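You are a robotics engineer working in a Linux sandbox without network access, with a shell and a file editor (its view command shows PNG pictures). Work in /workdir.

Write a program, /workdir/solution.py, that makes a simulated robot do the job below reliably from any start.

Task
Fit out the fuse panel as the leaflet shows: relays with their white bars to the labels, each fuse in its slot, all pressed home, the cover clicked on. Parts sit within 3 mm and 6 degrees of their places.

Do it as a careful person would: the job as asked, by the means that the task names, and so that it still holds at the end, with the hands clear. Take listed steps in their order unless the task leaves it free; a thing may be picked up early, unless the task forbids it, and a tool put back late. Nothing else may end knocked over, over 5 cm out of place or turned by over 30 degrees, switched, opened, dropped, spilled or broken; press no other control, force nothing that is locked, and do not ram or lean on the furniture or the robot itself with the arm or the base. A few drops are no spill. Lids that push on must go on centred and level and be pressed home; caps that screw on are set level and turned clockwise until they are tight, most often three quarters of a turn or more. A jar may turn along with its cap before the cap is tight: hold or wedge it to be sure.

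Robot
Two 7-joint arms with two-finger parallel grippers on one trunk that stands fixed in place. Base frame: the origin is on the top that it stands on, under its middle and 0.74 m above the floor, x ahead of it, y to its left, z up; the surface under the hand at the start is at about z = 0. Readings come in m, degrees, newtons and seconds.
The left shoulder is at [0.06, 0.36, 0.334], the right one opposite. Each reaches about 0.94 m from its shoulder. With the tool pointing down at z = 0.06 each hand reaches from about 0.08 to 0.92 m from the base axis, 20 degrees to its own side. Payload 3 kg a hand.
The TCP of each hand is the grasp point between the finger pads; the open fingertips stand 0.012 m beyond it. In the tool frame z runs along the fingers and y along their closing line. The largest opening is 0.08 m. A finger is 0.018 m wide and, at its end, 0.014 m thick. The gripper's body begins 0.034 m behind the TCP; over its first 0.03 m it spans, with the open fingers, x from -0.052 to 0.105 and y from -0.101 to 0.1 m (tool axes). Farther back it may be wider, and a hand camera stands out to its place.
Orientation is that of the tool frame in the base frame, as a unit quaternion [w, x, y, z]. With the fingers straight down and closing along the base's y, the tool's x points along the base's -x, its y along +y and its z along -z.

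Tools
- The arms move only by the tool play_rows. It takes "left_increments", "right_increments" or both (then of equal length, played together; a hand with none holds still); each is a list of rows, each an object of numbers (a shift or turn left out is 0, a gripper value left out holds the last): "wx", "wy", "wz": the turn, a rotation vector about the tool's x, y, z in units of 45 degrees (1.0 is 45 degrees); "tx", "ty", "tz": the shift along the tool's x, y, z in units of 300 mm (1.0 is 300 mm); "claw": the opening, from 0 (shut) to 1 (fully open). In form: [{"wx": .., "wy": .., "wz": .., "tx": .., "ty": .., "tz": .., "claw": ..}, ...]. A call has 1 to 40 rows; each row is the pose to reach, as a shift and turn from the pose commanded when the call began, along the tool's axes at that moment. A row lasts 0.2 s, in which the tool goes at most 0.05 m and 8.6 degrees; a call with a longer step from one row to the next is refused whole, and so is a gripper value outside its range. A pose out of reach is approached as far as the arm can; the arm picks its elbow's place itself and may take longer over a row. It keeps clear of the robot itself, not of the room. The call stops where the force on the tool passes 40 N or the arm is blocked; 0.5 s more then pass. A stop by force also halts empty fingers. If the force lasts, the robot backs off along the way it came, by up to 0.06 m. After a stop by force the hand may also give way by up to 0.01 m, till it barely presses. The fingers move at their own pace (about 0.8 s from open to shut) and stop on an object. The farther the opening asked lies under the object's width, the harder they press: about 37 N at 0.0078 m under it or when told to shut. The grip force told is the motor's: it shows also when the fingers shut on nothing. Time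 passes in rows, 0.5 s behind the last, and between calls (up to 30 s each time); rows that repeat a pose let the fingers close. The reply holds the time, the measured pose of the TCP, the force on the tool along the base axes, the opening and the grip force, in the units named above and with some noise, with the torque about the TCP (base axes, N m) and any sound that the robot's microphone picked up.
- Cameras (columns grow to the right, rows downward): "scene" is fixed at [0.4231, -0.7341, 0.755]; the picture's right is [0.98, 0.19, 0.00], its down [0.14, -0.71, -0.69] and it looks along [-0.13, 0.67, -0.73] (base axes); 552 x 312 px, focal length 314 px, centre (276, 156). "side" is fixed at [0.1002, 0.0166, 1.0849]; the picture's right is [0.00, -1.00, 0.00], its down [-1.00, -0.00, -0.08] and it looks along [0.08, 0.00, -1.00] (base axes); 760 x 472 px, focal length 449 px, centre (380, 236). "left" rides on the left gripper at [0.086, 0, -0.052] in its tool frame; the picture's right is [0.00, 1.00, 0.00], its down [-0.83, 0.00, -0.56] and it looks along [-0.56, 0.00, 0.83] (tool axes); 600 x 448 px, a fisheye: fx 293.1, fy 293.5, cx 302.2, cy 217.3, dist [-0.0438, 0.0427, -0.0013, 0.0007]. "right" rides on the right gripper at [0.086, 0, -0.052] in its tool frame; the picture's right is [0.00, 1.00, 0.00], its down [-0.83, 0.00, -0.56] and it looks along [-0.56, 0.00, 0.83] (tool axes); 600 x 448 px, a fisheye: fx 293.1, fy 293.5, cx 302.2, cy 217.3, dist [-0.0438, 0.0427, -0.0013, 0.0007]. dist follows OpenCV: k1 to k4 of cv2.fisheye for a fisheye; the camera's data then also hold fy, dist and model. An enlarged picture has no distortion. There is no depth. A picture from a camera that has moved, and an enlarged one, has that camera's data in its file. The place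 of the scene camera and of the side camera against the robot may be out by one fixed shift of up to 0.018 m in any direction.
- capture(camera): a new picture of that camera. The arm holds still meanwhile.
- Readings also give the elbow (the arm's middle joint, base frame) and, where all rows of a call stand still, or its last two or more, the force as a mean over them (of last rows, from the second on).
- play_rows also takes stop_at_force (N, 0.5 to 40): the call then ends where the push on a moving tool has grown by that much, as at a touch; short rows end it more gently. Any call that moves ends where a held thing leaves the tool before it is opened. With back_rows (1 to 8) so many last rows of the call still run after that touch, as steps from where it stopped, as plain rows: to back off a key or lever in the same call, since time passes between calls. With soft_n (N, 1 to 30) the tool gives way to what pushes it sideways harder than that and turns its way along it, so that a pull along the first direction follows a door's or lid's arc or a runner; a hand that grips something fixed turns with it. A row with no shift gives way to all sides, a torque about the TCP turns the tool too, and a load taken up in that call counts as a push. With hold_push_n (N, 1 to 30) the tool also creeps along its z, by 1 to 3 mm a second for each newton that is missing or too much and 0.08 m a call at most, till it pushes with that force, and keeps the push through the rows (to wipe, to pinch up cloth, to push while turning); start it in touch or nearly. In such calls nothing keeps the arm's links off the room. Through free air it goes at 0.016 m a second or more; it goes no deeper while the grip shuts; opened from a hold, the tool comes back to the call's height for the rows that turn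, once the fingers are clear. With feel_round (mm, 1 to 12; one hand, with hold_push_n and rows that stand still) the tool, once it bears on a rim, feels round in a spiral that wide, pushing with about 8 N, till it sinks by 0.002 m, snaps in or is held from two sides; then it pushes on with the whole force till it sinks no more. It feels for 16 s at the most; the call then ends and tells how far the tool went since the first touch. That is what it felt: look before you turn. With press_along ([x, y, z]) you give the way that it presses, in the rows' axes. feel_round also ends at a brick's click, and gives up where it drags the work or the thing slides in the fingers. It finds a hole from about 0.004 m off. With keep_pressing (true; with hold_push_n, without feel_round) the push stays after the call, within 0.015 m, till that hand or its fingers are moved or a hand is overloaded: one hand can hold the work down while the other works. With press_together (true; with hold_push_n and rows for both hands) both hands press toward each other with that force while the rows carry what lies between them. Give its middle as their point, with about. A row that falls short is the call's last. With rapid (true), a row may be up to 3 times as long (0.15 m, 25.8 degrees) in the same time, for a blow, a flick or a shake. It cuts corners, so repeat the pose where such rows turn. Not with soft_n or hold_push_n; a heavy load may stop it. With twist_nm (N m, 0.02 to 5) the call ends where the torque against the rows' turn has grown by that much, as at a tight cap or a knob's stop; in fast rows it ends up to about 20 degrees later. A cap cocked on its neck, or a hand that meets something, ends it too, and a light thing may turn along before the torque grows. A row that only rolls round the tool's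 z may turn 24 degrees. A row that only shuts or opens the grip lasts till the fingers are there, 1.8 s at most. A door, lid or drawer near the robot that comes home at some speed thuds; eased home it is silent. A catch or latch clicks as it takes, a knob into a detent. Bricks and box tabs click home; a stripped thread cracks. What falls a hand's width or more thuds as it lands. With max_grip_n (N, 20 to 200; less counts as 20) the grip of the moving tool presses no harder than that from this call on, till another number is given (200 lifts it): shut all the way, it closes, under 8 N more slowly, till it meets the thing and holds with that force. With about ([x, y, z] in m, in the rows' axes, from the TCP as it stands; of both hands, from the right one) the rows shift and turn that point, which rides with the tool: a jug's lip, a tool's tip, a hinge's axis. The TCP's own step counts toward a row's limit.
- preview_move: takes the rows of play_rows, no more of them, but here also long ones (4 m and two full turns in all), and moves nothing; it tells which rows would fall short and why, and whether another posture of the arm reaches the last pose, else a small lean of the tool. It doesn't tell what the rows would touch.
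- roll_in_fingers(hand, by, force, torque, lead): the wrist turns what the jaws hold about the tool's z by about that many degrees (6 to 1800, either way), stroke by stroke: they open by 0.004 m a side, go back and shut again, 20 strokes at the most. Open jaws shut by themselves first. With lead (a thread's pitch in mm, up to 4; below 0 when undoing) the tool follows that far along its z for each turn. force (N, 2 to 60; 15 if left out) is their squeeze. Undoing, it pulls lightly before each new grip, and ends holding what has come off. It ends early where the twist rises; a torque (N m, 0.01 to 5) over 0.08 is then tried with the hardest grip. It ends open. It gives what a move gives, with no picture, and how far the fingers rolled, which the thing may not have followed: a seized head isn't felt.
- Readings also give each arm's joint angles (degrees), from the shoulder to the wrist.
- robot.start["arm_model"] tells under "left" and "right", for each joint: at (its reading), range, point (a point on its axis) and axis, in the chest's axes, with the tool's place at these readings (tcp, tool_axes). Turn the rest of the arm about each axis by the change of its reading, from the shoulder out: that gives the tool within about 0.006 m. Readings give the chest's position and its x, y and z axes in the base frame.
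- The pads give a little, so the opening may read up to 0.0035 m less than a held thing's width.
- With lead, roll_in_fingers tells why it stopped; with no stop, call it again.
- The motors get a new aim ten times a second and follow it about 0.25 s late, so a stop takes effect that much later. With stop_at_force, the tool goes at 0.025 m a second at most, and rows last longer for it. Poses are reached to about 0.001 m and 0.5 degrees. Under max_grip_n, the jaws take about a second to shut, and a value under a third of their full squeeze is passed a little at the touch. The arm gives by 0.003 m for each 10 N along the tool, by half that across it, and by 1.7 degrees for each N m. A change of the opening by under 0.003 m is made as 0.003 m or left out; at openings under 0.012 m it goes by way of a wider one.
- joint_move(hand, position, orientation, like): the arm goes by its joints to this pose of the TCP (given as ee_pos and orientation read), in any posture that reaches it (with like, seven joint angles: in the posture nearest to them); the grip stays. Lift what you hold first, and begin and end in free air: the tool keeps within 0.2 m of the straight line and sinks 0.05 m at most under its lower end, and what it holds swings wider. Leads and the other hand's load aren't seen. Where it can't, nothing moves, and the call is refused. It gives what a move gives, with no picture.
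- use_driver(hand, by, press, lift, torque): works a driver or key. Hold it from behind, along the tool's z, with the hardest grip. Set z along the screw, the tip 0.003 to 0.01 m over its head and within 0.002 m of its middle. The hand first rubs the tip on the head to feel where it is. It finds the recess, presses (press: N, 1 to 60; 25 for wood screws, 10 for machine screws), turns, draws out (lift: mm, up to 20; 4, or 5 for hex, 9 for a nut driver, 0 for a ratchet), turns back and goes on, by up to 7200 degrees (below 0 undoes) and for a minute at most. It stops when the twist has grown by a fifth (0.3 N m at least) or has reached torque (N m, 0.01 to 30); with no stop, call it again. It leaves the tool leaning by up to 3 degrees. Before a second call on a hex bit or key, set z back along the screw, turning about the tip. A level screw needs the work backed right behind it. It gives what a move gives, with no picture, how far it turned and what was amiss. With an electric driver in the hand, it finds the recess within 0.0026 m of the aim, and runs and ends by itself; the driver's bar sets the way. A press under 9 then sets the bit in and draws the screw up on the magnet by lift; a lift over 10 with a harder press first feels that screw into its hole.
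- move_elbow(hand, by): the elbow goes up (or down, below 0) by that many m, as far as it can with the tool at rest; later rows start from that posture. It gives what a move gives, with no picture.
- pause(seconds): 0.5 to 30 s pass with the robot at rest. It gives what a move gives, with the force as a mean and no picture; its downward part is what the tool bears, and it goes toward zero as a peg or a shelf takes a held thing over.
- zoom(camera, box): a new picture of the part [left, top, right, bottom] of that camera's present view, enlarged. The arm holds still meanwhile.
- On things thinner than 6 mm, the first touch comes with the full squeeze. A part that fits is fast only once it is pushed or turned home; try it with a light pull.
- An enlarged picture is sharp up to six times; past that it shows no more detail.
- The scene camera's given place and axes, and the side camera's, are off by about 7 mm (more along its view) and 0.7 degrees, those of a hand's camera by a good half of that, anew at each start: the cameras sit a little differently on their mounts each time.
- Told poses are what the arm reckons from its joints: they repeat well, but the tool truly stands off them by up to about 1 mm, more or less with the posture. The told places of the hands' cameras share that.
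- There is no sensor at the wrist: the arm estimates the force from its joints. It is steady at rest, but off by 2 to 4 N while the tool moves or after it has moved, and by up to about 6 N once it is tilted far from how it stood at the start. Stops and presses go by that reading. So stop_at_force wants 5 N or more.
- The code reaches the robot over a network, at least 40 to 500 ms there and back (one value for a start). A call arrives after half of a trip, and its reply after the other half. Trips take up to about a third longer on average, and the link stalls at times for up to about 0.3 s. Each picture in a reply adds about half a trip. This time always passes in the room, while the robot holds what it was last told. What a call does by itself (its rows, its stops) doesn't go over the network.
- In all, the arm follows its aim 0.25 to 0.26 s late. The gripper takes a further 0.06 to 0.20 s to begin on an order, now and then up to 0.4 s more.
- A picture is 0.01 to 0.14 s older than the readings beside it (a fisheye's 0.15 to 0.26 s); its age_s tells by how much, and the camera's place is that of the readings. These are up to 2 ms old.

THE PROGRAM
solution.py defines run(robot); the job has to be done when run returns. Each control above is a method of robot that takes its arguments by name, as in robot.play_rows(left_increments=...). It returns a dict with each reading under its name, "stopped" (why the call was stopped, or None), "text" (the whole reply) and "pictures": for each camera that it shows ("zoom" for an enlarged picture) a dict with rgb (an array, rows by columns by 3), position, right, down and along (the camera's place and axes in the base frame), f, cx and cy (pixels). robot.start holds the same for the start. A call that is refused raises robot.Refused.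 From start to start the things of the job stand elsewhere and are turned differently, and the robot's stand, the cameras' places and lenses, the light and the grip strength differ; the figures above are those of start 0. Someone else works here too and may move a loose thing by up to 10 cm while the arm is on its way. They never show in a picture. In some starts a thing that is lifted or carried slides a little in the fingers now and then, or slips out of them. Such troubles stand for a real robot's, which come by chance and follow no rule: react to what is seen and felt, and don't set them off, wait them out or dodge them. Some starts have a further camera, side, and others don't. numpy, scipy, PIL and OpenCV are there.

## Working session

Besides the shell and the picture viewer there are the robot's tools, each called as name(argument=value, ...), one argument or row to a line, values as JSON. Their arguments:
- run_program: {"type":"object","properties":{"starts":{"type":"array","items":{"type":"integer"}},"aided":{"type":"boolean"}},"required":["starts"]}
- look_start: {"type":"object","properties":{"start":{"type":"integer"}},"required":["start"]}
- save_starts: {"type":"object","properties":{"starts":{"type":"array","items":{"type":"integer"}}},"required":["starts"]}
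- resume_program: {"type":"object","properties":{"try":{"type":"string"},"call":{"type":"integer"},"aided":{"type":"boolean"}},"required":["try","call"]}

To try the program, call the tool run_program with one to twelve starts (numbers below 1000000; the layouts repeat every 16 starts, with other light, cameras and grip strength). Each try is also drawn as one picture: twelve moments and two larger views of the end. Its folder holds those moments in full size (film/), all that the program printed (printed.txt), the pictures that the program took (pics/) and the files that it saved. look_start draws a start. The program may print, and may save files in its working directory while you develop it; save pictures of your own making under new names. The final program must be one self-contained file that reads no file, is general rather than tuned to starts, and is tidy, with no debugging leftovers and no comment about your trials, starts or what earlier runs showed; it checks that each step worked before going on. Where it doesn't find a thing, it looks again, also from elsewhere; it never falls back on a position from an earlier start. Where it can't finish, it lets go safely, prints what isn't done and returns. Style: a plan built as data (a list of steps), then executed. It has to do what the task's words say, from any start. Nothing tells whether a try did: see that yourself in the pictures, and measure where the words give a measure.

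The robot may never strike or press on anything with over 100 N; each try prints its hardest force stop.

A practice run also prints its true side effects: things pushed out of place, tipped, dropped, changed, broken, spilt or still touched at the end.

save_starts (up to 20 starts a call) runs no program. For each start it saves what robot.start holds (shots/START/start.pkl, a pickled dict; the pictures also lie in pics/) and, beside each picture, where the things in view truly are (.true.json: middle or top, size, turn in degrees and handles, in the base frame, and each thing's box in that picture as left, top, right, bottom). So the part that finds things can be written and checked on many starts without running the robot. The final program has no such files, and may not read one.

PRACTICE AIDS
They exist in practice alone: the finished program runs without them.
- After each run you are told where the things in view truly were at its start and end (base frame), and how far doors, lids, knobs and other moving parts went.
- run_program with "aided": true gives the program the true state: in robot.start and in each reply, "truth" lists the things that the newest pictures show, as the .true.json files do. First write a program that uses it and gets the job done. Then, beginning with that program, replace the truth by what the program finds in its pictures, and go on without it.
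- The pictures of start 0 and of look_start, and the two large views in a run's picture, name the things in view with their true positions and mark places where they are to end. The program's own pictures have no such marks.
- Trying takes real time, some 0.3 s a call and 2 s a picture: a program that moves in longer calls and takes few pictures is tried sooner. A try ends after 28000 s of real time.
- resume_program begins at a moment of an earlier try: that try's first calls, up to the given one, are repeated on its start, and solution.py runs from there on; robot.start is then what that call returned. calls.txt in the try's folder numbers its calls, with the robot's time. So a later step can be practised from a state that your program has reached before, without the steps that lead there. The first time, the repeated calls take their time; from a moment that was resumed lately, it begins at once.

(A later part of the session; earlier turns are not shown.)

run_program(
  starts=[3],
)

```text
start 3: the program ran to its end; ended at 83 s after 53 calls; force stops 0; side effects: none; picture: runs/011_start3/film.png
truly, at the start (base frame, m): blue fuse middle [0.191, -0.047, 0.004], turned -92.0 degrees; green fuse middle [0.44, -0.263, 0.004], turned 15.0 degrees; yellow fuse middle [0.486, -0.047, 0.004], turned -7.0 degrees; red fuse middle [0.307, 0.138, 0.004], turned -100.0 degrees; orange fuse middle [0.5, 0.031, 0.004], turned -179.0 degrees; yellow fuse middle [0.518, -0.156, 0.004], turned -168.0 degrees; blue fuse middle [0.199, -0.139, 0.004], turned 152.0 degrees; green fuse middle [0.452, -0.152, 0.004], turned -160.0 degrees; grey relay middle [0.135, 0.101, 0.014], turned 39.0 degrees; grey relay middle [0.489, 0.103, 0.014], turned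 85.0 degrees; brown relay middle [0.44, -0.207, 0.014], turned 162.0 degrees; clear fuse panel cover middle [0.35, -0.561, 0.03], turned 118.0 degrees; fuse panel leaflet middle [0.658, -0.268, 0.133], turned -89.0 degrees; dirty paper filter middle [0.415, 0.41, 0.028], turned -90.0 degrees; green scrap tray middle [0.32, 0.275, 0.018], turned -90.0 degrees; wooden fuse holder middle [0.335, -0.02, 0.009], turned -90.0 degrees
truly, at the end (base frame, m): blue fuse middle [0.191, -0.047, 0.004], turned -92.0 degrees; green fuse middle [0.44, -0.263, 0.004], turned 15.0 degrees; yellow fuse middle [0.486, -0.047, 0.004], turned -7.0 degrees; red fuse middle [0.307, 0.138, 0.004], turned -100.0 degrees; orange fuse middle [0.5, 0.031, 0.004], turned -179.0 degrees; yellow fuse middle [0.518, -0.156, 0.004], turned -168.0 degrees; blue fuse middle [0.199, -0.139, 0.004], turned 152.0 degrees; green fuse middle [0.452, -0.152, 0.004], turned -160.0 degrees; grey relay middle [0.135, 0.101, 0.014], turned 39.0 degrees; grey relay middle [0.489, 0.103, 0.014], turned 85.0 degrees; brown relay middle [0.44, -0.207, 0.014], turned 162.0 degrees; clear fuse panel cover middle [0.35, -0.561, 0.03], turned 118.0 degrees; red filter cover middle [0.28, 0.42, 0.052], turned -90.0 degrees; new paper filter middle [0.285, 0.7, 0.028], turned -90.0 degrees; dirty paper filter middle [0.415, 0.41, 0.028], turned -90.0 degrees; wooden fuse holder middle [0.335, -0.02, 0.009], turned -90.0 degrees
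   0.0  step draw the hands back
   5.2  step find the large things
find the large things: the panel was not found
find the large things: the panel was not found
find the large things: the panel was not found
Not done: find the large things; find the parts; clear the panel's edge; fit the grey relay; fit the grey relay; fit the brown relay; fit the blue fuse; fit the green fuse; fit the yellow fuse; fit the red fuse; fit the orange fuse; fit the yellow fuse; fit the blue fuse; fit the green fuse; put the cover on; clear the hands
real 122
```

```bash
cd /workdir && wc -l src/*.py && cat src/00_head.py src/10_geom.py src/20_robot.py src/30_see.py
```

```text
   27 src/00_head.py
   99 src/10_geom.py
  104 src/20_robot.py
  184 src/30_see.py
  109 src/35_things.py
  117 src/37_chart.py
  217 src/40_rig.py
   58 src/45_grasp.py
  209 src/50_scene.py
  370 src/60_job.py
 1494 total
"""Fit out the fuse panel: three relays, eight fuses, then the cover.

The parts lie on their sides. One hand picks a part up across its width and
passes it to the other, which takes it by the head and presses it home. A part
that lies badly for this is first laid on the wooden holder. Everything is found
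with the hand cameras, which are calibrated on the panel's slots.
"""
import colorsys
import itertools
from collections import Counter, namedtuple

import cv2
import numpy as np
from scipy import ndimage
from scipy.optimize import least_squares
from scipy.spatial.transform import Rotation

MM = 0.001
HANDS = ("left", "right")
OTHER = {"left": "right", "right": "left"}
SIDE = {"left": 1, "right": -1}


class Trouble(Exception):
    """A step did not work out."""


# ---------------------------------------------------------------- poses and boxes

def shift(x=0.0, y=0.0, z=0.0):
    T = np.eye(4)
    T[:3, 3] = x, y, z
    return T


def turn(axis, degrees):
    T = np.eye(4)
    T[:3, :3] = Rotation.from_euler(axis, degrees, degrees=True).as_matrix()
    return T


def twist(v):
    """The pose for a shift v[:3] (m) and a rotation vector v[3:] (rad)."""
    T = shift(*v[:3])
    T[:3, :3] = Rotation.from_rotvec(v[3:]).as_matrix()
    return T


def untwist(T):
    return np.r_[T[:3, 3], Rotation.from_matrix(T[:3, :3]).as_rotvec()]


def inv(T):
    return np.linalg.inv(T)


def apply(T, points):
    return np.asarray(points, float) @ np.swapaxes(T[..., :3, :3], -1, -2) + (
        T[:3, 3] if T.ndim == 2 else T[..., None, :3, 3])


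def norm(v):
    return np.linalg.norm(v, axis=-1)


def heading(v):
    return np.degrees(np.arctan2(v[1], v[0]))


def raised(T, height):
    return shift(z=height) @ T


def rotation_of(T):
    return shift(*-T[:3, 3]) @ T


def tool_down(place, yaw, tilt=0.0):
    """Fingers down, the camera's side (tool x) toward yaw; a positive tilt raises the camera."""
    return shift(*place) @ turn("z", yaw) @ turn("x", 180) @ turn("y", tilt)


def box(x, y, z, T=np.eye(4)):
    """A box from its three ranges (mm) in frame T, as (pose of its middle, half sizes)."""
    ends = np.array([x, y, z], float) * MM
    return T @ shift(*ends.mean(1)), (ends[:, 1] - ends[:, 0]) / 2


def placed(T, boxes):
    return [(T @ middle, half) for middle, half in boxes]


def grown(boxes, margin):
    return [(middle, half + margin) for middle, half in boxes]


def corners(one_box):
    middle, half = one_box
    return apply(middle, np.array(list(itertools.product((-1, 1), repeat=3))) * half)


def distance_to(boxes, points):
    """Signed distance of each point to the nearest box."""
    best = np.full(points.shape[:-1], np.inf)
    for middle, half in boxes:
        over = np.abs((points - middle[:3, 3]) @ middle[:3, :3]) - half
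        best = np.minimum(best, norm(np.maximum(over, 0)) + np.minimum(over.max(-1), 0))
    return best


def near(boxes, point, reach):
    return [b for b in boxes if distance_to([b], point) < reach]


def hidden(boxes, eye, points):
    """Which points have a box between them and the eye."""
    out = np.zeros(len(points), bool)
    for middle, half in boxes:
        start = (eye - middle[:3, 3]) @ middle[:3, :3]
        way = (points - eye) @ middle[:3, :3] + 1e-12
        a, b = (-half - start) / way, (half - start) / way
        enter, leave = np.minimum(a, b).max(1), np.maximum(a, b).min(1)
        out |= (enter < leave) & (leave > 0) & (enter < 1)
    return out


# ---------------------------------------------------------------- the robot's shape

FINGERTIP = 12 * MM
PAD_HALF = 8.75 * MM
FULL_OPENING = 80 * MM
CAMERA_MOUNT = shift(0.086, 0, -0.052) @ turn("y", -34.2) @ turn("z", 90)
ROBOT_POST = [box((-52, 52), (-52, 52), (0, 48)), box((-130, 72), (-30, 30), (40, 106)),
              box((-25, 25), (-25, 25), (0, 900), shift(z=0.1) @ turn("y", -12))]
ARM_FEET = [box((-130, 72), (-92, 92), (0, 300), shift(0.06, 0.36 * side)) for side in (1, -1)]


def hand_boxes(opening):
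    """The fingers and the palm in the tool frame."""
    boxes = [box((-21, 21), (-101, 101), (-100, -34))]
    for side in (0, 180):
        finger = turn("z", side) @ shift(y=opening / 2)
        boxes += [box((-9, 9), (0, 14.5), (-5.5, 12), finger), box((-10, 10), (9, 21), (-15, -5), finger),
                  box((-11, 11), (11, 26), (-34, -15), finger)]
    return boxes


def finger_points(opening):
    """Points on the skin of both fingers in the tool frame."""
    rings = [(12, 0, 14.5), (4, 0, 14.5), (-5, 0, 15), (-14, 12, 21), (-23, 11, 26), (-33, 11, 26)]
    points = np.array([(x, y + opening / 2 / MM, z) for z, inner, outer in rings
                       for x in np.linspace(-8.75, 8.75, 5) for y in np.linspace(inner, outer, 4)
                       if abs(x) == 8.75 or y in (inner, outer)]) * MM
    return np.vstack([points, points * [1, -1, 1]])


PALM_BALLS = np.array(
    [(x, y, -46, 14) for x in (-9, 9) for y in np.linspace(-89, 89, 13)]
    + [(0, y, z, 26) for z in (-66, -86) for y in np.linspace(-78, 78, 7)]
    + [(-43, y, z, 14) for y in (-8, 8) for z in (-53, -73)]
    + [(93, 0, -63, 21), (70, 0, -75, 12), (50, 0, -83, 12), (0, 0, -130, 50), (0, 0, -165, 55)]) * MM


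class Arm:
    """Kinematics of one arm; joint angles are in radians, one posture a row."""

    def __init__(self, model, chest):
        self.at = np.radians(model["at"])
        self.low, self.high = np.radians(model["range"]).T
        self.points = np.array(model["point"]) + chest
        self.axes = np.array(model["axis"]) / norm(np.array(model["axis"]))[:, None]
        self.tool = shift(*(np.array(model["tcp"]) + chest))
        self.tool[:3, :3] = Rotation.from_matrix(np.array(model["tool_axes"]).T).as_matrix()
        likely = np.radians([(-70, 80), (-70, 50), (-70, 90), (80, 165), (-90, 90), (10, 100), (-200, 110)])
        cramped = np.radians([(-80, 80), (-20, 30), (-90, 90), (150, 170), (-150, 150), (-25, 20), (-200, 110)])
        self.seeds = np.vstack([np.random.default_rng(0).uniform(*r.T, (48, 7)) for r in (likely, cramped)])

    def chain(self, q):
        """Points and axes of the joints, and the tool's pose."""
        T = np.tile(np.eye(4), (len(q), 1, 1))
        points, axes = [], []
        for k in range(7):
            points.append(T[:, :3, :3] @ self.points[k] + T[:, :3, 3])
            axes.append(T[:, :3, :3] @ self.axes[k])
            step = np.tile(np.eye(4), (len(q), 1, 1))
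            step[:, :3, :3] = Rotation.from_rotvec(np.outer(q[:, k] - self.at[k], self.axes[k])).as_matrix()
            step[:, :3, 3] = self.points[k] - step[:, :3, :3] @ self.points[k]
            T = T @ step
        return np.stack(points, 1), np.stack(axes, 1), T @ self.tool

    def solve(self, goal, q, rounds=40):
        """Postures near q that put the tool at goal, and which of them do."""
        spare = np.radians(4)
        for _ in range(rounds):
            points, axes, T = self.chain(q)
            wrong = Rotation.from_matrix(goal[:3, :3] @ np.swapaxes(T[:, :3, :3], 1, 2)).as_rotvec()
            error = np.c_[goal[:3, 3] - T[:, :3, 3], 0.3 * wrong]
            if norm(error).max() < 0.2 * MM:
                break
            J = np.concatenate([np.cross(axes, T[:, None, :3, 3] - points), 0.3 * axes], 2)
            ease = np.clip(np.minimum(q - self.low, self.high - q) / 0.5, 0.05, 1)[:, :, None]
            damped = np.swapaxes(J, 1, 2) @ (ease * J) + 2e-4 * np.eye(6)
            step = (ease * J @ np.linalg.solve(damped, error[:, :, None]))[:, :, 0]
            step /= np.maximum(1, np.abs(step).max(1, keepdims=True) / 0.5)
            q = np.clip(q + step, self.low + spare, self.high - spare)
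        return q, norm(error) < 1 * MM

    def strain(self, q):
        """A cost that grows near the ends of the joints' ranges."""
        room = np.degrees(np.minimum(q - self.low, self.high - q))
        return (np.maximum(0, 1 - room / [25, 25, 25, 14, 25, 25, 30]) ** 2).sum(-1)

    def balls(self, q):
        """Balls (x, y, z, radius) round the links, from the foot to the wrist, and the tool's pose."""
        points, axes, T = self.chain(q)
        shoulder, upper, elbow, wrist = points[:, 1], points[:, 2], points[:, 3], points[:, 4]
        fore = wrist + axes[:, 4] * ((elbow - wrist) * axes[:, 4]).sum(1, keepdims=True)
        head = apply(T, [(0, 0, -0.207), (0, 0, -0.25)])
        chain = [(shoulder * [1, 1, h], r) for h, r in ((0.1, 0.08), (0.35, 0.07), (0.65, 0.075), (1, 0.1))]
        chain += [(shoulder + (upper - shoulder) * a, 0.07) for a in (0.35, 0.7)] + [(elbow, 0.1)]
        chain += [(fore + (wrist - fore) * a, 0.07) for a in (0.15, 0.45, 0.72)]
        chain += [(wrist, 0.085), (head[:, 0], 0.055), (head[:, 1], 0.05)]
        return np.stack([np.c_[middle, np.full(len(q), r)] for middle, r in chain], 1), T


def ball_gap(a, b):
    """The least gap between two sets of balls, for each posture."""
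    return (norm(a[:, :, None, :3] - b[:, None, :, :3]) - a[:, :, None, 3] - b[:, None, :, 3]).min((1, 2))


# ---------------------------------------------------------------- fitting shapes to pictures

class View:
    """A picture from a hand's camera; `camera` is the camera's pose in the base frame."""

    def __init__(self, data, camera):
        self.data, self.camera, self.rgb = data, camera, data["rgb"]
        self.known_slopes = {}

    @property
    def eye(self):
        return self.camera[:3, 3]

    def pixels(self, points):
        c, d = (np.asarray(points) - self.eye) @ self.camera[:3, :3], self.data
        if "dist" in d:
            off = np.hypot(c[..., 0], c[..., 1]) + 1e-12
            angle = np.arctan2(off, c[..., 2])
            scale = angle * np.polyval([*d["dist"][::-1], 1], angle ** 2) / off
        else:
            scale = 1 / np.maximum(c[..., 2], 1e-3)
        return c[..., :2] * scale[..., None] * [d["f"], d.get("fy", d["f"])] + [d["cx"] - 0.5, d["cy"] - 0.5]

    def shows(self, pixels, border=2):
        return ((pixels >= border) & (pixels < np.array(self.rgb.shape[1::-1]) - 1 - border)).all(-1)

    def scale(self, point):
        """Pixels to a metre at that point."""
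        return self.data["f"] / norm(point - self.eye)

    def slopes(self, blur):
        """How each colour changes to the right and downward, against its level nearby."""
        if blur not in self.known_slopes:
            image = cv2.GaussianBlur(self.rgb.astype(np.float32), (0, 0), blur)
            level = cv2.blur(image, (int(16 * blur) | 1,) * 2) + 25
            self.known_slopes[blur] = [cv2.Sobel(image, cv2.CV_32F, dx, 1 - dx, scale=blur / 8) / level
                                       for dx in (1, 0)]
        return self.known_slopes[blur]


def sample(image, pixels):
    """The image's values between its pixels."""
    flat = pixels.reshape(-1, 2).astype(np.float32)
    rows = np.resize(flat, (len(flat) // 1000 + 1, 1000, 2))
    values = cv2.remap(image, rows, None, cv2.INTER_LINEAR, borderMode=cv2.BORDER_REPLICATE)
    return values.reshape(-1, *image.shape[2:])[:len(flat)].reshape(*pixels.shape[:-1], *image.shape[2:])


class Shape:
    """A thing as boxes, with points along their edges and round the marks on their upper faces.

    A solid is (box, radius of its edges); a mark is (flat box, +1 if light or -1 if dark).
    """

    def __init__(self, solids, marks=(), step=2 * MM):
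        self.boxes = [solid for solid, _ in solids]
        rows = []
        for (middle, half), radius, sign in [(*s, 0) for s in solids] + [(m, 0, sign) for m, sign in marks]:
            axes = middle[:3, :3].T
            for (a, b, c), sb, sc in itertools.product(((0, 2, 1), (1, 2, 0), (2, 0, 1)), (1, -1), (1, -1)):
                if half[a] < 1 * MM or sign and sb < 0:
                    continue
                count = max(2, round(2 * half[a] / step))
                centre = middle[:3, 3] + axes[b] * sb * (half[b] - radius) + axes[c] * sc * (half[c] - radius)
                for share in (np.arange(count) + 0.5) / count * 2 - 1:
                    point = centre + axes[a] * share * (half[a] - radius - 0.4 * MM)
                    rows.append([point, axes[a], axes[b] * sb, axes[c] * sc, (radius, sign, 0)])
        self.points, self.along, self.face, self.other_face, extra = np.swapaxes(rows, 0, 1)
        self.radius, self.sign = extra[:, 0], extra[:, 1]

    def outline(self, view, T, blockers=()):
        """The edge points that show at pose T: places in the thing, pixels, normals and signs."""
        eye = apply(inv(T), view.eye)
        to_eye = eye - self.points
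        a, b = (self.face * to_eye).sum(1), (self.other_face * to_eye).sum(1)
        rim = self.face * np.abs(b)[:, None] + self.other_face * np.abs(a)[:, None]
        out = np.where(((a > 0) & (b > 0))[:, None], self.face + self.other_face, rim + 1e-12)
        out /= norm(out)[:, None]
        points = self.points + out * self.radius[:, None]
        keep = np.where(self.sign != 0, a, np.maximum(a, b)) > 0.02 * norm(to_eye)
        lifted = points + to_eye / norm(to_eye)[:, None] * (0.5 * MM + 1.5 * self.radius[:, None])
        keep &= ~hidden(grown(self.boxes, -0.05 * MM), eye, lifted + out * 0.45 * self.radius[:, None])
        keep &= ~hidden(blockers, view.eye, apply(T, lifted))
        points, along, outward = points[keep], self.along[keep], self.other_face[keep]
        pixels = view.pixels(apply(T, points))
        tangent = view.pixels(apply(T, points + along * MM)) - pixels
        normals = tangent[:, ::-1] * [1, -1] / (norm(tangent)[:, None] + 1e-9)
        normals *= np.sign(((view.pixels(apply(T, points + outward * MM)) - pixels) * normals).sum(1) + 1e-12)[:, None]
        seen = view.shows(pixels) & (norm(tangent) > 0.3 * view.scale(T[:3, 3]) * MM)
        return points[seen], pixels[seen], normals[seen], self.sign[keep][seen]


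FAINT_EDGE = 0.035


def search(view, shape, poses, shifts, blockers=(), keep=3):
    """The best of the poses, each tried with every shift, as a list of (share of edges found, pose)."""
    step = norm(shifts[1] - shifts[0]) * view.scale(poses[0][:3, 3])
    shrink = max(1, int(step / 2))
    dx, dy = view.slopes(round(max(1.3, step / 5), 1))
    maps = []
    for angle in np.arange(12) * np.pi / 12:
        across = norm(dx * np.float32(np.cos(angle)) + dy * np.float32(np.sin(angle)))
        along = norm(dy * np.float32(np.cos(angle)) - dx * np.float32(np.sin(angle)))
        strength = np.maximum(across - 1.5 * along - FAINT_EDGE / 4, 0) / (across + FAINT_EDGE)
        strength = cv2.dilate(strength, np.ones((2 * int(step / 2) + 1,) * 2, np.uint8))
        maps.append(cv2.GaussianBlur(strength, (0, 0), max(0.6, step / 2))[::shrink, ::shrink])
    maps = np.pad(maps, ((0, 0), (1, 1), (1, 1)))
    found = []
    for T in poses:
        _, pixels, normals, _ = shape.outline(view, T, blockers)
        if len(pixels) < 12:
            continue
        layer = np.round(np.arctan2(normals[:, 1], normals[:, 0]) / np.pi * 12).astype(int) % 12
        moved = pixels + (view.pixels(T[:3, 3] + shifts) - view.pixels(T[:3, 3]))[:, None]
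        cells = np.clip(np.round(moved / shrink).astype(int) + 1, 0, np.array(maps.shape[:0:-1]) - 1)
        scores = maps[layer, cells[..., 1], cells[..., 0]].sum(1) / (len(pixels) + 8)
        found.append((scores.max(), shift(*shifts[scores.argmax()]) @ T))
    best = []
    for score, T in sorted(found, key=lambda pair: -pair[0]):
        if len(best) < keep and all(norm(untwist(inv(T) @ other) * [1, 1, 1, 0.02, 0.02, 0.02]) > 5 * MM
                                    for _, other in best):
            best.append((score, T))
    return best


def refine(view, shape, T, spread, reach, blockers=()):
    """Pull the shape's edges onto those of the picture, from up to `reach` (m) away.

    `spread` is how far the pose may be off along and about the thing's own axes (m, degrees);
    None stands for a thing that rests on a level. Gives the share of edges found and the pose.
    """
    if spread is None:
        upright = np.abs(T[2, :3]) > 0.7
        spread = np.r_[np.where(upright, 0.7 * MM, 3 * MM), np.where(upright, 6, 1)]
    spread = np.r_[spread[:3], np.radians(spread[3:])]
    scale = view.scale(T[:3, 3])
    dx, dy = view.slopes(round(max(1.3, 0.14 * MM * scale), 1))
    finest = max(1.5, 0.25 * MM * scale)
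    start, way, share = T, np.zeros(6), 0.0
    for width in np.geomspace(max(reach * scale, finest), finest, 7):
        points, pixels, normals, signs = shape.outline(view, T, blockers)
        if len(points) < 12:
            return 0.0, T
        offsets = np.arange(-np.ceil(2 * width) - 1, np.ceil(2 * width) + 2)
        line = pixels[:, None] + normals[:, None] * offsets[:, None]
        gx, gy, n = sample(dx, line), sample(dy, line), normals[:, None, :, None]
        across, along = gx * n[:, :, 0] + gy * n[:, :, 1], gy * n[:, :, 0] - gx * n[:, :, 1]
        strength = np.where(signs[:, None] != 0, -signs[:, None] * across.sum(-1) / 3 ** 0.5, norm(across))
        before, middle, after = strength[:, :-2], strength[:, 1:-1], strength[:, 2:]
        clear = np.maximum(middle - 1.5 * norm(along)[:, 1:-1] - FAINT_EDGE / 4, 0) / (np.abs(middle) + FAINT_EDGE)
        merit = clear * (middle >= before) * (middle > after) * np.exp(-0.5 * (offsets[1:-1] / width) ** 2)
        at = (np.arange(len(points)), merit.argmax(1))
        bend = np.minimum(before[at] - 2 * middle[at] + after[at], -1e-9)
        wanted = (pixels * normals).sum(1) + offsets[1:-1][at[1]] + np.clip((before - after)[at] / bend / 2, -1, 1)
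        weights = clear[at] * (merit[at] > 0)

        def misses(v):
            return (view.pixels(apply(start @ twist(v), points)) * normals).sum(1) - wanted

        for _ in range(3):
            miss = misses(way)
            J = np.array([(misses(way + nudge) - miss) / 1e-5 for nudge in np.eye(6) * 1e-5]).T
            trust = weights / (1 + (miss / (0.5 * width)) ** 2) ** 2 / (1.5 * finest) ** 2
            way = way - np.linalg.solve(J.T @ (trust[:, None] * J) + np.diag(spread ** -2.0),
                                        J.T @ (trust * miss) + way / spread ** 2)
        T = start @ twist(way)
        share = (np.minimum(weights / 0.4, 1) * (np.abs(misses(way)) < 1.5 * finest)).sum() / (len(points) + 4)
    return share, T


def grid(reach, step, first=(1, 0, 0), second=(0, 1, 0)):
    """Shifts on a square grid along two directions."""
    steps = np.arange(-round(reach / step), round(reach / step) + 1) * step
    return (steps[:, None, None] * first + steps[None, :, None] * second).reshape(-1, 3)


def match(view, shape, poses, shifts, spread, blockers=()):
    """Search, then refine: the share of edges found and the pose of the best fit."""
    reach = 1.2 * norm(shifts[1] - shifts[0])
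    fits = [refine(view, shape, T, spread, reach, blockers) for _, T in search(view, shape, poses, shifts, blockers)]
    return max(fits, key=lambda pair: pair[0], default=(0.0, poses[0]))
```

```bash
cd /workdir && cat src/35_things.py src/37_chart.py
```

```text
# ---------------------------------------------------------------- the things of the job

PANEL_TOP = 33 * MM
FUSE_SLOTS = [shift(-22 * MM, (80.5 - 23 * k) * MM) for k in range(8)]
RELAY_SLOTS = [shift(31 * MM, (60 - 60 * k) * MM) for k in range(3)]


def flat(x, y, T=np.eye(4)):
    return box(x, y, (0, 0), T)


PANEL = Shape([], (
    [(flat((x - 4.85, x + 4.55), (-1.2, 1.2), slot), -1) for slot in FUSE_SLOTS for x in (-8.1, 8.1)]
    + [(flat((x - 4, x + 3.7), (y - 1.2, y + 1.2), slot), -1) for slot in RELAY_SLOTS
       for x, y in ((-8.4, 0), (0, 8.4), (0, -8.4))]
    + [(flat((6.7, 9.05), (-3.85, 3.85), slot), -1) for slot in RELAY_SLOTS]
    + [(flat((-19.1, -15.9), (-14.1, 14.1), slot @ shift(z=0.5 * MM)), 1) for slot in RELAY_SLOTS]
    + [(flat((-54, -38), (-92, 92), shift(z=0.6 * MM)), 1)]), 4 * MM)


def rod(a, b, radius, z):
    """A box round a level rod from a to b (mm)."""
    way = np.subtract(b, a)
    return box((0, norm(way)), (-radius, radius), z, shift(*np.multiply(a, MM)) @ turn("z", heading(way)))


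CABLE = [(58, -55), (100, -57), (120, -72), (139, -100), (148, -150)]
PANEL_BOXES = ([box((-56, 56), (-98, 98), (-8, 0)), box((-60, 60), (-102, 102), (-33, -8)),
                box((-11, 11), (-126, 126), (-33, -28)), box((-7, 7), (-122, 122), (-33, -23)),
                box((132, 170), (-183, -148), (-33, -5)), box((170, 186), (-176, -156), (-33, -25))]
               + [rod(a, b, 10, (-33, -11)) for a, b in zip(CABLE, CABLE[1:])])
HOLDER_TOP = 18 * MM
HOLDER = Shape([(box((-93, 93), (-88, 88), (-18, 0)), 0.8 * MM)],
               [(flat((x - 12.5, x + 12.5), (y - 1.5, y + 1.5)), -1) for x in (-66, -4) for y in (-63, -21, 21, 63)]
               + [(flat((49.5, 74.5), (y - 10, y + 10)), -1) for y in (-60, 0, 60)], 4 * MM)
COVER_TOP = 43 * MM
COVER = Shape([(box((-102, 102), (-60, 60), (-0.2, 0)), 0), (box((-30, 30), (-8, 8), (0, 16)), 0.8 * MM)], step=3 * MM)
COVER_BOXES = [box((-102, 102), (-60, 60), (-43, 0)), COVER.boxes[1]]
TRAY_BOXES = [box((-66, 66), (-66, 66), (0, 38))]
LEAFLET_LEAN = 27


def find_panel(view, T, doubt, blockers):
    """The panel's pose as this picture has it, within `doubt` (m) of T."""
    right, down, along = view.camera[:3, :3].T
    poses = [shift(*(along * depth)) @ T @ turn("z", yaw)
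             for depth in np.linspace(-doubt, doubt, 7) for yaw in np.linspace(-1, 1, 5) * doubt / (6 * MM)]
    return match(view, PANEL, poses, grid(doubt, doubt / 8, right, down), [8 * MM] * 3 + [2] * 3, blockers)


class Kind:
    """A fuse or a relay. Its frame is that of its slot, moved to the middle of its body."""

    def __init__(self, name, body, radius, legs, marks, turns, rests):
        self.name, self.half = name, np.array(body) * MM / 2
        self.turns = [turn("z", degrees) for degrees in turns]
        self.rests = [turn("x", about_x) @ turn("z", about_z) for about_x, about_z in rests]
        ends = np.outer(body, [-0.5, 0.5])
        self.shape = Shape([(box(*ends), radius * MM)] + [(box(*leg), 0) for leg in legs], marks, 1.5 * MM)
        self.body, self.legs = self.shape.boxes[0], self.shape.boxes[1:]
        self.leg_length = 2 * self.legs[0][1][2]
        self.leg_room = box(*np.c_[np.min(legs, 0)[:, 0], np.max(legs, 0)[:, 1]])
        self.corners = np.vstack([corners(b) for b in self.shape.boxes])

    def resting(self, place, level, R):
        """The pose, turned by R, in which it touches the level at that place."""
        return shift(*place[:2], level - apply(R, self.corners)[:, 2].min()) @ R


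FUSE = Kind("fuse", (29, 9, 21), 0.85, [((x - 3.95, x + 3.95), (-0.4, 0.4), (-23, -10.5)) for x in (-8.15, 8.15)],
            [], turns=(0, 180), rests=[(-90, 0), (-90, 90), (180, 0)])
RELAY = Kind("relay", (27.8, 27.8, 25.2), 0.6,
             [((x - 3.15, x + 3.15), (y - 0.4, y + 0.4), (-24, -12.6)) for x, y in ((-8.4, 0), (0, 8.4), (0, -8.4))]
             + [((7.6, 8.4), (-3.15, 3.15), (-24, -12.6))],
             [(flat((-12.3, -8.3), (-11, 11), shift(z=12.7 * MM)), 1)],
             turns=(0,), rests=[(-90, 0), (-90, 90), (-90, 180), (-90, 270), (180, 0), (0, 0)])


HUES = {"red": (-20, 9), "orange": (13, 31), "yellow": (36, 66), "green": (105, 160), "blue": (200, 250)}


def colour_of(view, kind, T, blockers):
    """The name of the colour of the body's upper face; None where glare or a cover hides it."""
    up = np.abs(T[2, :3]).argmax()
    spots = np.roll(np.insert(grid(0.8, 0.4)[:, :2], 0, np.sign(T[2, up]), 1), up, 1)
    points = apply(T, spots * kind.half)
    points = points[~hidden([*blockers, *placed(T, kind.legs)], view.eye, points)]
    if len(points) < 8:
        return None
    rgb = np.median(sample(cv2.blur(view.rgb, (5, 5)), view.pixels(points)), 0)
    if kind is RELAY:
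        warmth = np.log((rgb[0] + 6) / (rgb[2] + 6))
        return "brown" if warmth > 0.35 else "grey" if warmth < 0.13 and rgb.max() < 225 else None
    hue, saturation, _ = colorsys.rgb_to_hsv(*rgb)
    hue = (hue * 360 + 60) % 360 - 60
    return next((name for name, (low, high) in HUES.items() if low < hue < high and saturation > 0.45), None)


class Part:
    """A fuse or a relay, and where it was last seen."""

    def __init__(self, kind, pose, colour):
        self.kind, self.pose, self.colour = kind, pose, colour
        self.doubt = 0.0

    def boxes(self):
        return placed(self.pose, [self.kind.body, self.kind.leg_room])


# ---------------------------------------------------------------- charts of the table

CELL = 2 * MM
CHART = np.dstack(np.meshgrid(np.arange(-0.02, 0.70, CELL), np.arange(-0.80, 0.80, CELL), indexing="ij"))


def tones(rgb):
    """Lightness, warmth and greenness, as logarithms."""
    r, g, b = np.moveaxis(np.log(np.asarray(rgb, np.float32) + 6), -1, 0)
    return np.stack([(r + g + b) / 3, r - b, g - (r + b) / 2], -1)


def chart_of(view, z):
    """The picture laid on the level z: its tones against the table's, and how well each cell is seen."""
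    points = np.dstack([CHART, np.full(CHART.shape[:2], z)])
    pixels = view.pixels(points)
    rgb = sample(cv2.GaussianBlur(view.rgb.astype(np.float32), (0, 0), 0.7), pixels)
    steepness = (view.eye[2] - z) / norm(points - view.eye)
    seen = view.shows(pixels) & (steepness > 0.55)
    seen[seen] = ~hidden(grown(view.hand_boxes, 3 * MM), view.eye, points[seen])
    chart = tones(rgb)
    return chart - np.median(chart[seen & (steepness > 0.7)], 0), seen * steepness ** 8


def mosaic(views, z):
    charts, weights = zip(*(chart_of(view, z) for view in views))
    weights = np.array(weights)[..., None] ** 3
    return ((np.array(charts) * weights).sum(0) / (weights.sum(0) + 1e-12)).astype(np.float32)


def ramp(values, low, high):
    return np.clip((values - low) / (high - low), 0, 1).astype(np.float32)


def rectangles(marked, length, width, z, count=1):
    """The poses at which a rectangle covers the most marked cells and has the fewest round it."""
    marked = cv2.resize(marked, None, fx=0.5, fy=0.5, interpolation=cv2.INTER_AREA)
    steps = np.arange(-36, 37) * 2 * CELL
    around = np.stack(np.meshgrid(steps, steps, [0], indexing="ij"), -1)[:, :, 0]
    yaws, scores = np.arange(-90, 90, 3), []
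    for yaw in yaws:
        out = (np.abs(around @ turn("z", yaw)[:3, :2]) - [length / 2, width / 2]).max(-1)
        inside = ramp(out, CELL, -CELL)
        band = ramp(out, 16 * MM, 14 * MM) - inside
        scores.append(cv2.filter2D(marked, -1, inside / inside.sum() - band / band.sum()))
    best, which, found = np.max(scores, 0), np.argmax(scores, 0), []
    places = CHART[::2, ::2] + CELL / 2
    for _ in range(count):
        cell = np.unravel_index(best.argmax(), best.shape)
        if best[cell] > 0.4:
            found.append(shift(*places[cell], z) @ turn("z", yaws[which[cell]]))
        best[norm(places - places[cell]) < 0.9 * width] = 0
    return found


def grey_rectangles(views):
    """Where the panel and its cover may be."""
    _, warmth, green = np.moveaxis(mosaic(views, 0.033), -1, 0)
    return rectangles(ramp(warmth, -0.1, -0.22) * ramp(green, 0.2, 0.1), 0.204, 0.12, 0, count=3)


def wooden_rectangles(views):
    light, warmth, _ = np.moveaxis(mosaic(views, HOLDER_TOP), -1, 0)
    return rectangles(ramp(light + 2 * warmth, 0.2, 0.42) * (warmth > -0.1), 0.186, 0.176, HOLDER_TOP)


def tray_boxes(views):
    trays = rectangles(ramp(mosaic(views, 0.02)[..., 2], 0.1, 0.2), 0.125, 0.125, 0)
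    return [b for tray in trays for b in placed(tray, TRAY_BOXES)]


def leaflet_boxes(views):
    """A leaning box for each sheet of paper that stands at the far side of the table."""
    light, warmth, _ = np.moveaxis(mosaic(views, 0), -1, 0)
    paper = ndimage.binary_opening((warmth < -0.12) & (light > 0.3) & (CHART[..., 0] > 0.42), np.ones((3, 3)))
    labels, count = ndimage.label(paper)
    boxes = []
    for sheet in (labels == k + 1 for k in range(count)):
        if sheet.any(0).sum() * CELL < 0.12:
            continue
        foot = CHART[sheet.argmax(0), np.arange(sheet.shape[1])][sheet.any(0)]
        slopes = np.tan(np.radians(np.arange(-25, 25, 0.25)))
        offsets = foot[:, 0] - np.outer(slopes, foot[:, 1])
        nearest = np.percentile(offsets, 15, axis=1)
        on_line = np.abs(offsets - nearest[:, None] - MM) < 2.5 * MM
        k = on_line.sum(1).argmax()
        T = shift(nearest[k]) @ turn("z", -np.degrees(np.arctan(slopes[k])))
        along = foot[on_line[k], 1] / MM / np.cos(np.arctan(slopes[k]))
        boxes.append(box((0, 120), (along.min() - 12, along.max() + 12), (-10, 305), T @ turn("y", LEAFLET_LEAN)))
    return boxes


def oddness(views, known):
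    """How unlike bare table each cell looks, leaving out what the known boxes cover."""
    total, weight = 0, 1e-4
    for view in views:
        chart, seen = chart_of(view, 0.008)
        points = np.dstack([CHART, np.zeros(CHART.shape[:2])])[seen > 0]
        seen[seen > 0] *= ~hidden(grown(known, 3 * MM), view.eye, points + [0, 0, 0.008])
        shade = ndimage.zoom(ndimage.median_filter(chart[::8, ::8, 0], 9), 8, order=1)
        odd = np.maximum.reduce([ramp(np.abs(chart[..., 1]), 0.12, 0.3), ramp(np.abs(chart[..., 2]), 0.05, 0.12),
                                 ramp(chart[..., 0] - shade, 0.35, 0.6)])
        total, weight = total + odd * seen ** 2, weight + seen ** 2
    return (total / weight).astype(np.float32)


def odd_spots(odd):
    """Places where a part may lie, the likeliest first, and boxes round what is too large to be one."""
    large, _ = ndimage.label(ndimage.binary_opening(odd > 0.5, np.ones((23, 23))))
    clutter = [box(*(np.array([CHART[cells][0, 0], CHART[cells][-1, -1]]).T / MM), (0, 130))
               for cells in ndimage.find_objects(large)]
    blurred = cv2.GaussianBlur(odd, (0, 0), 4) * (large == 0)
    merit = blurred - cv2.GaussianBlur(odd, (0, 0), 16)
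    peaks = (merit == ndimage.maximum_filter(merit, 13)) & (merit > 0.2)
    return CHART[peaks][np.argsort(-merit[peaks])], clutter
```

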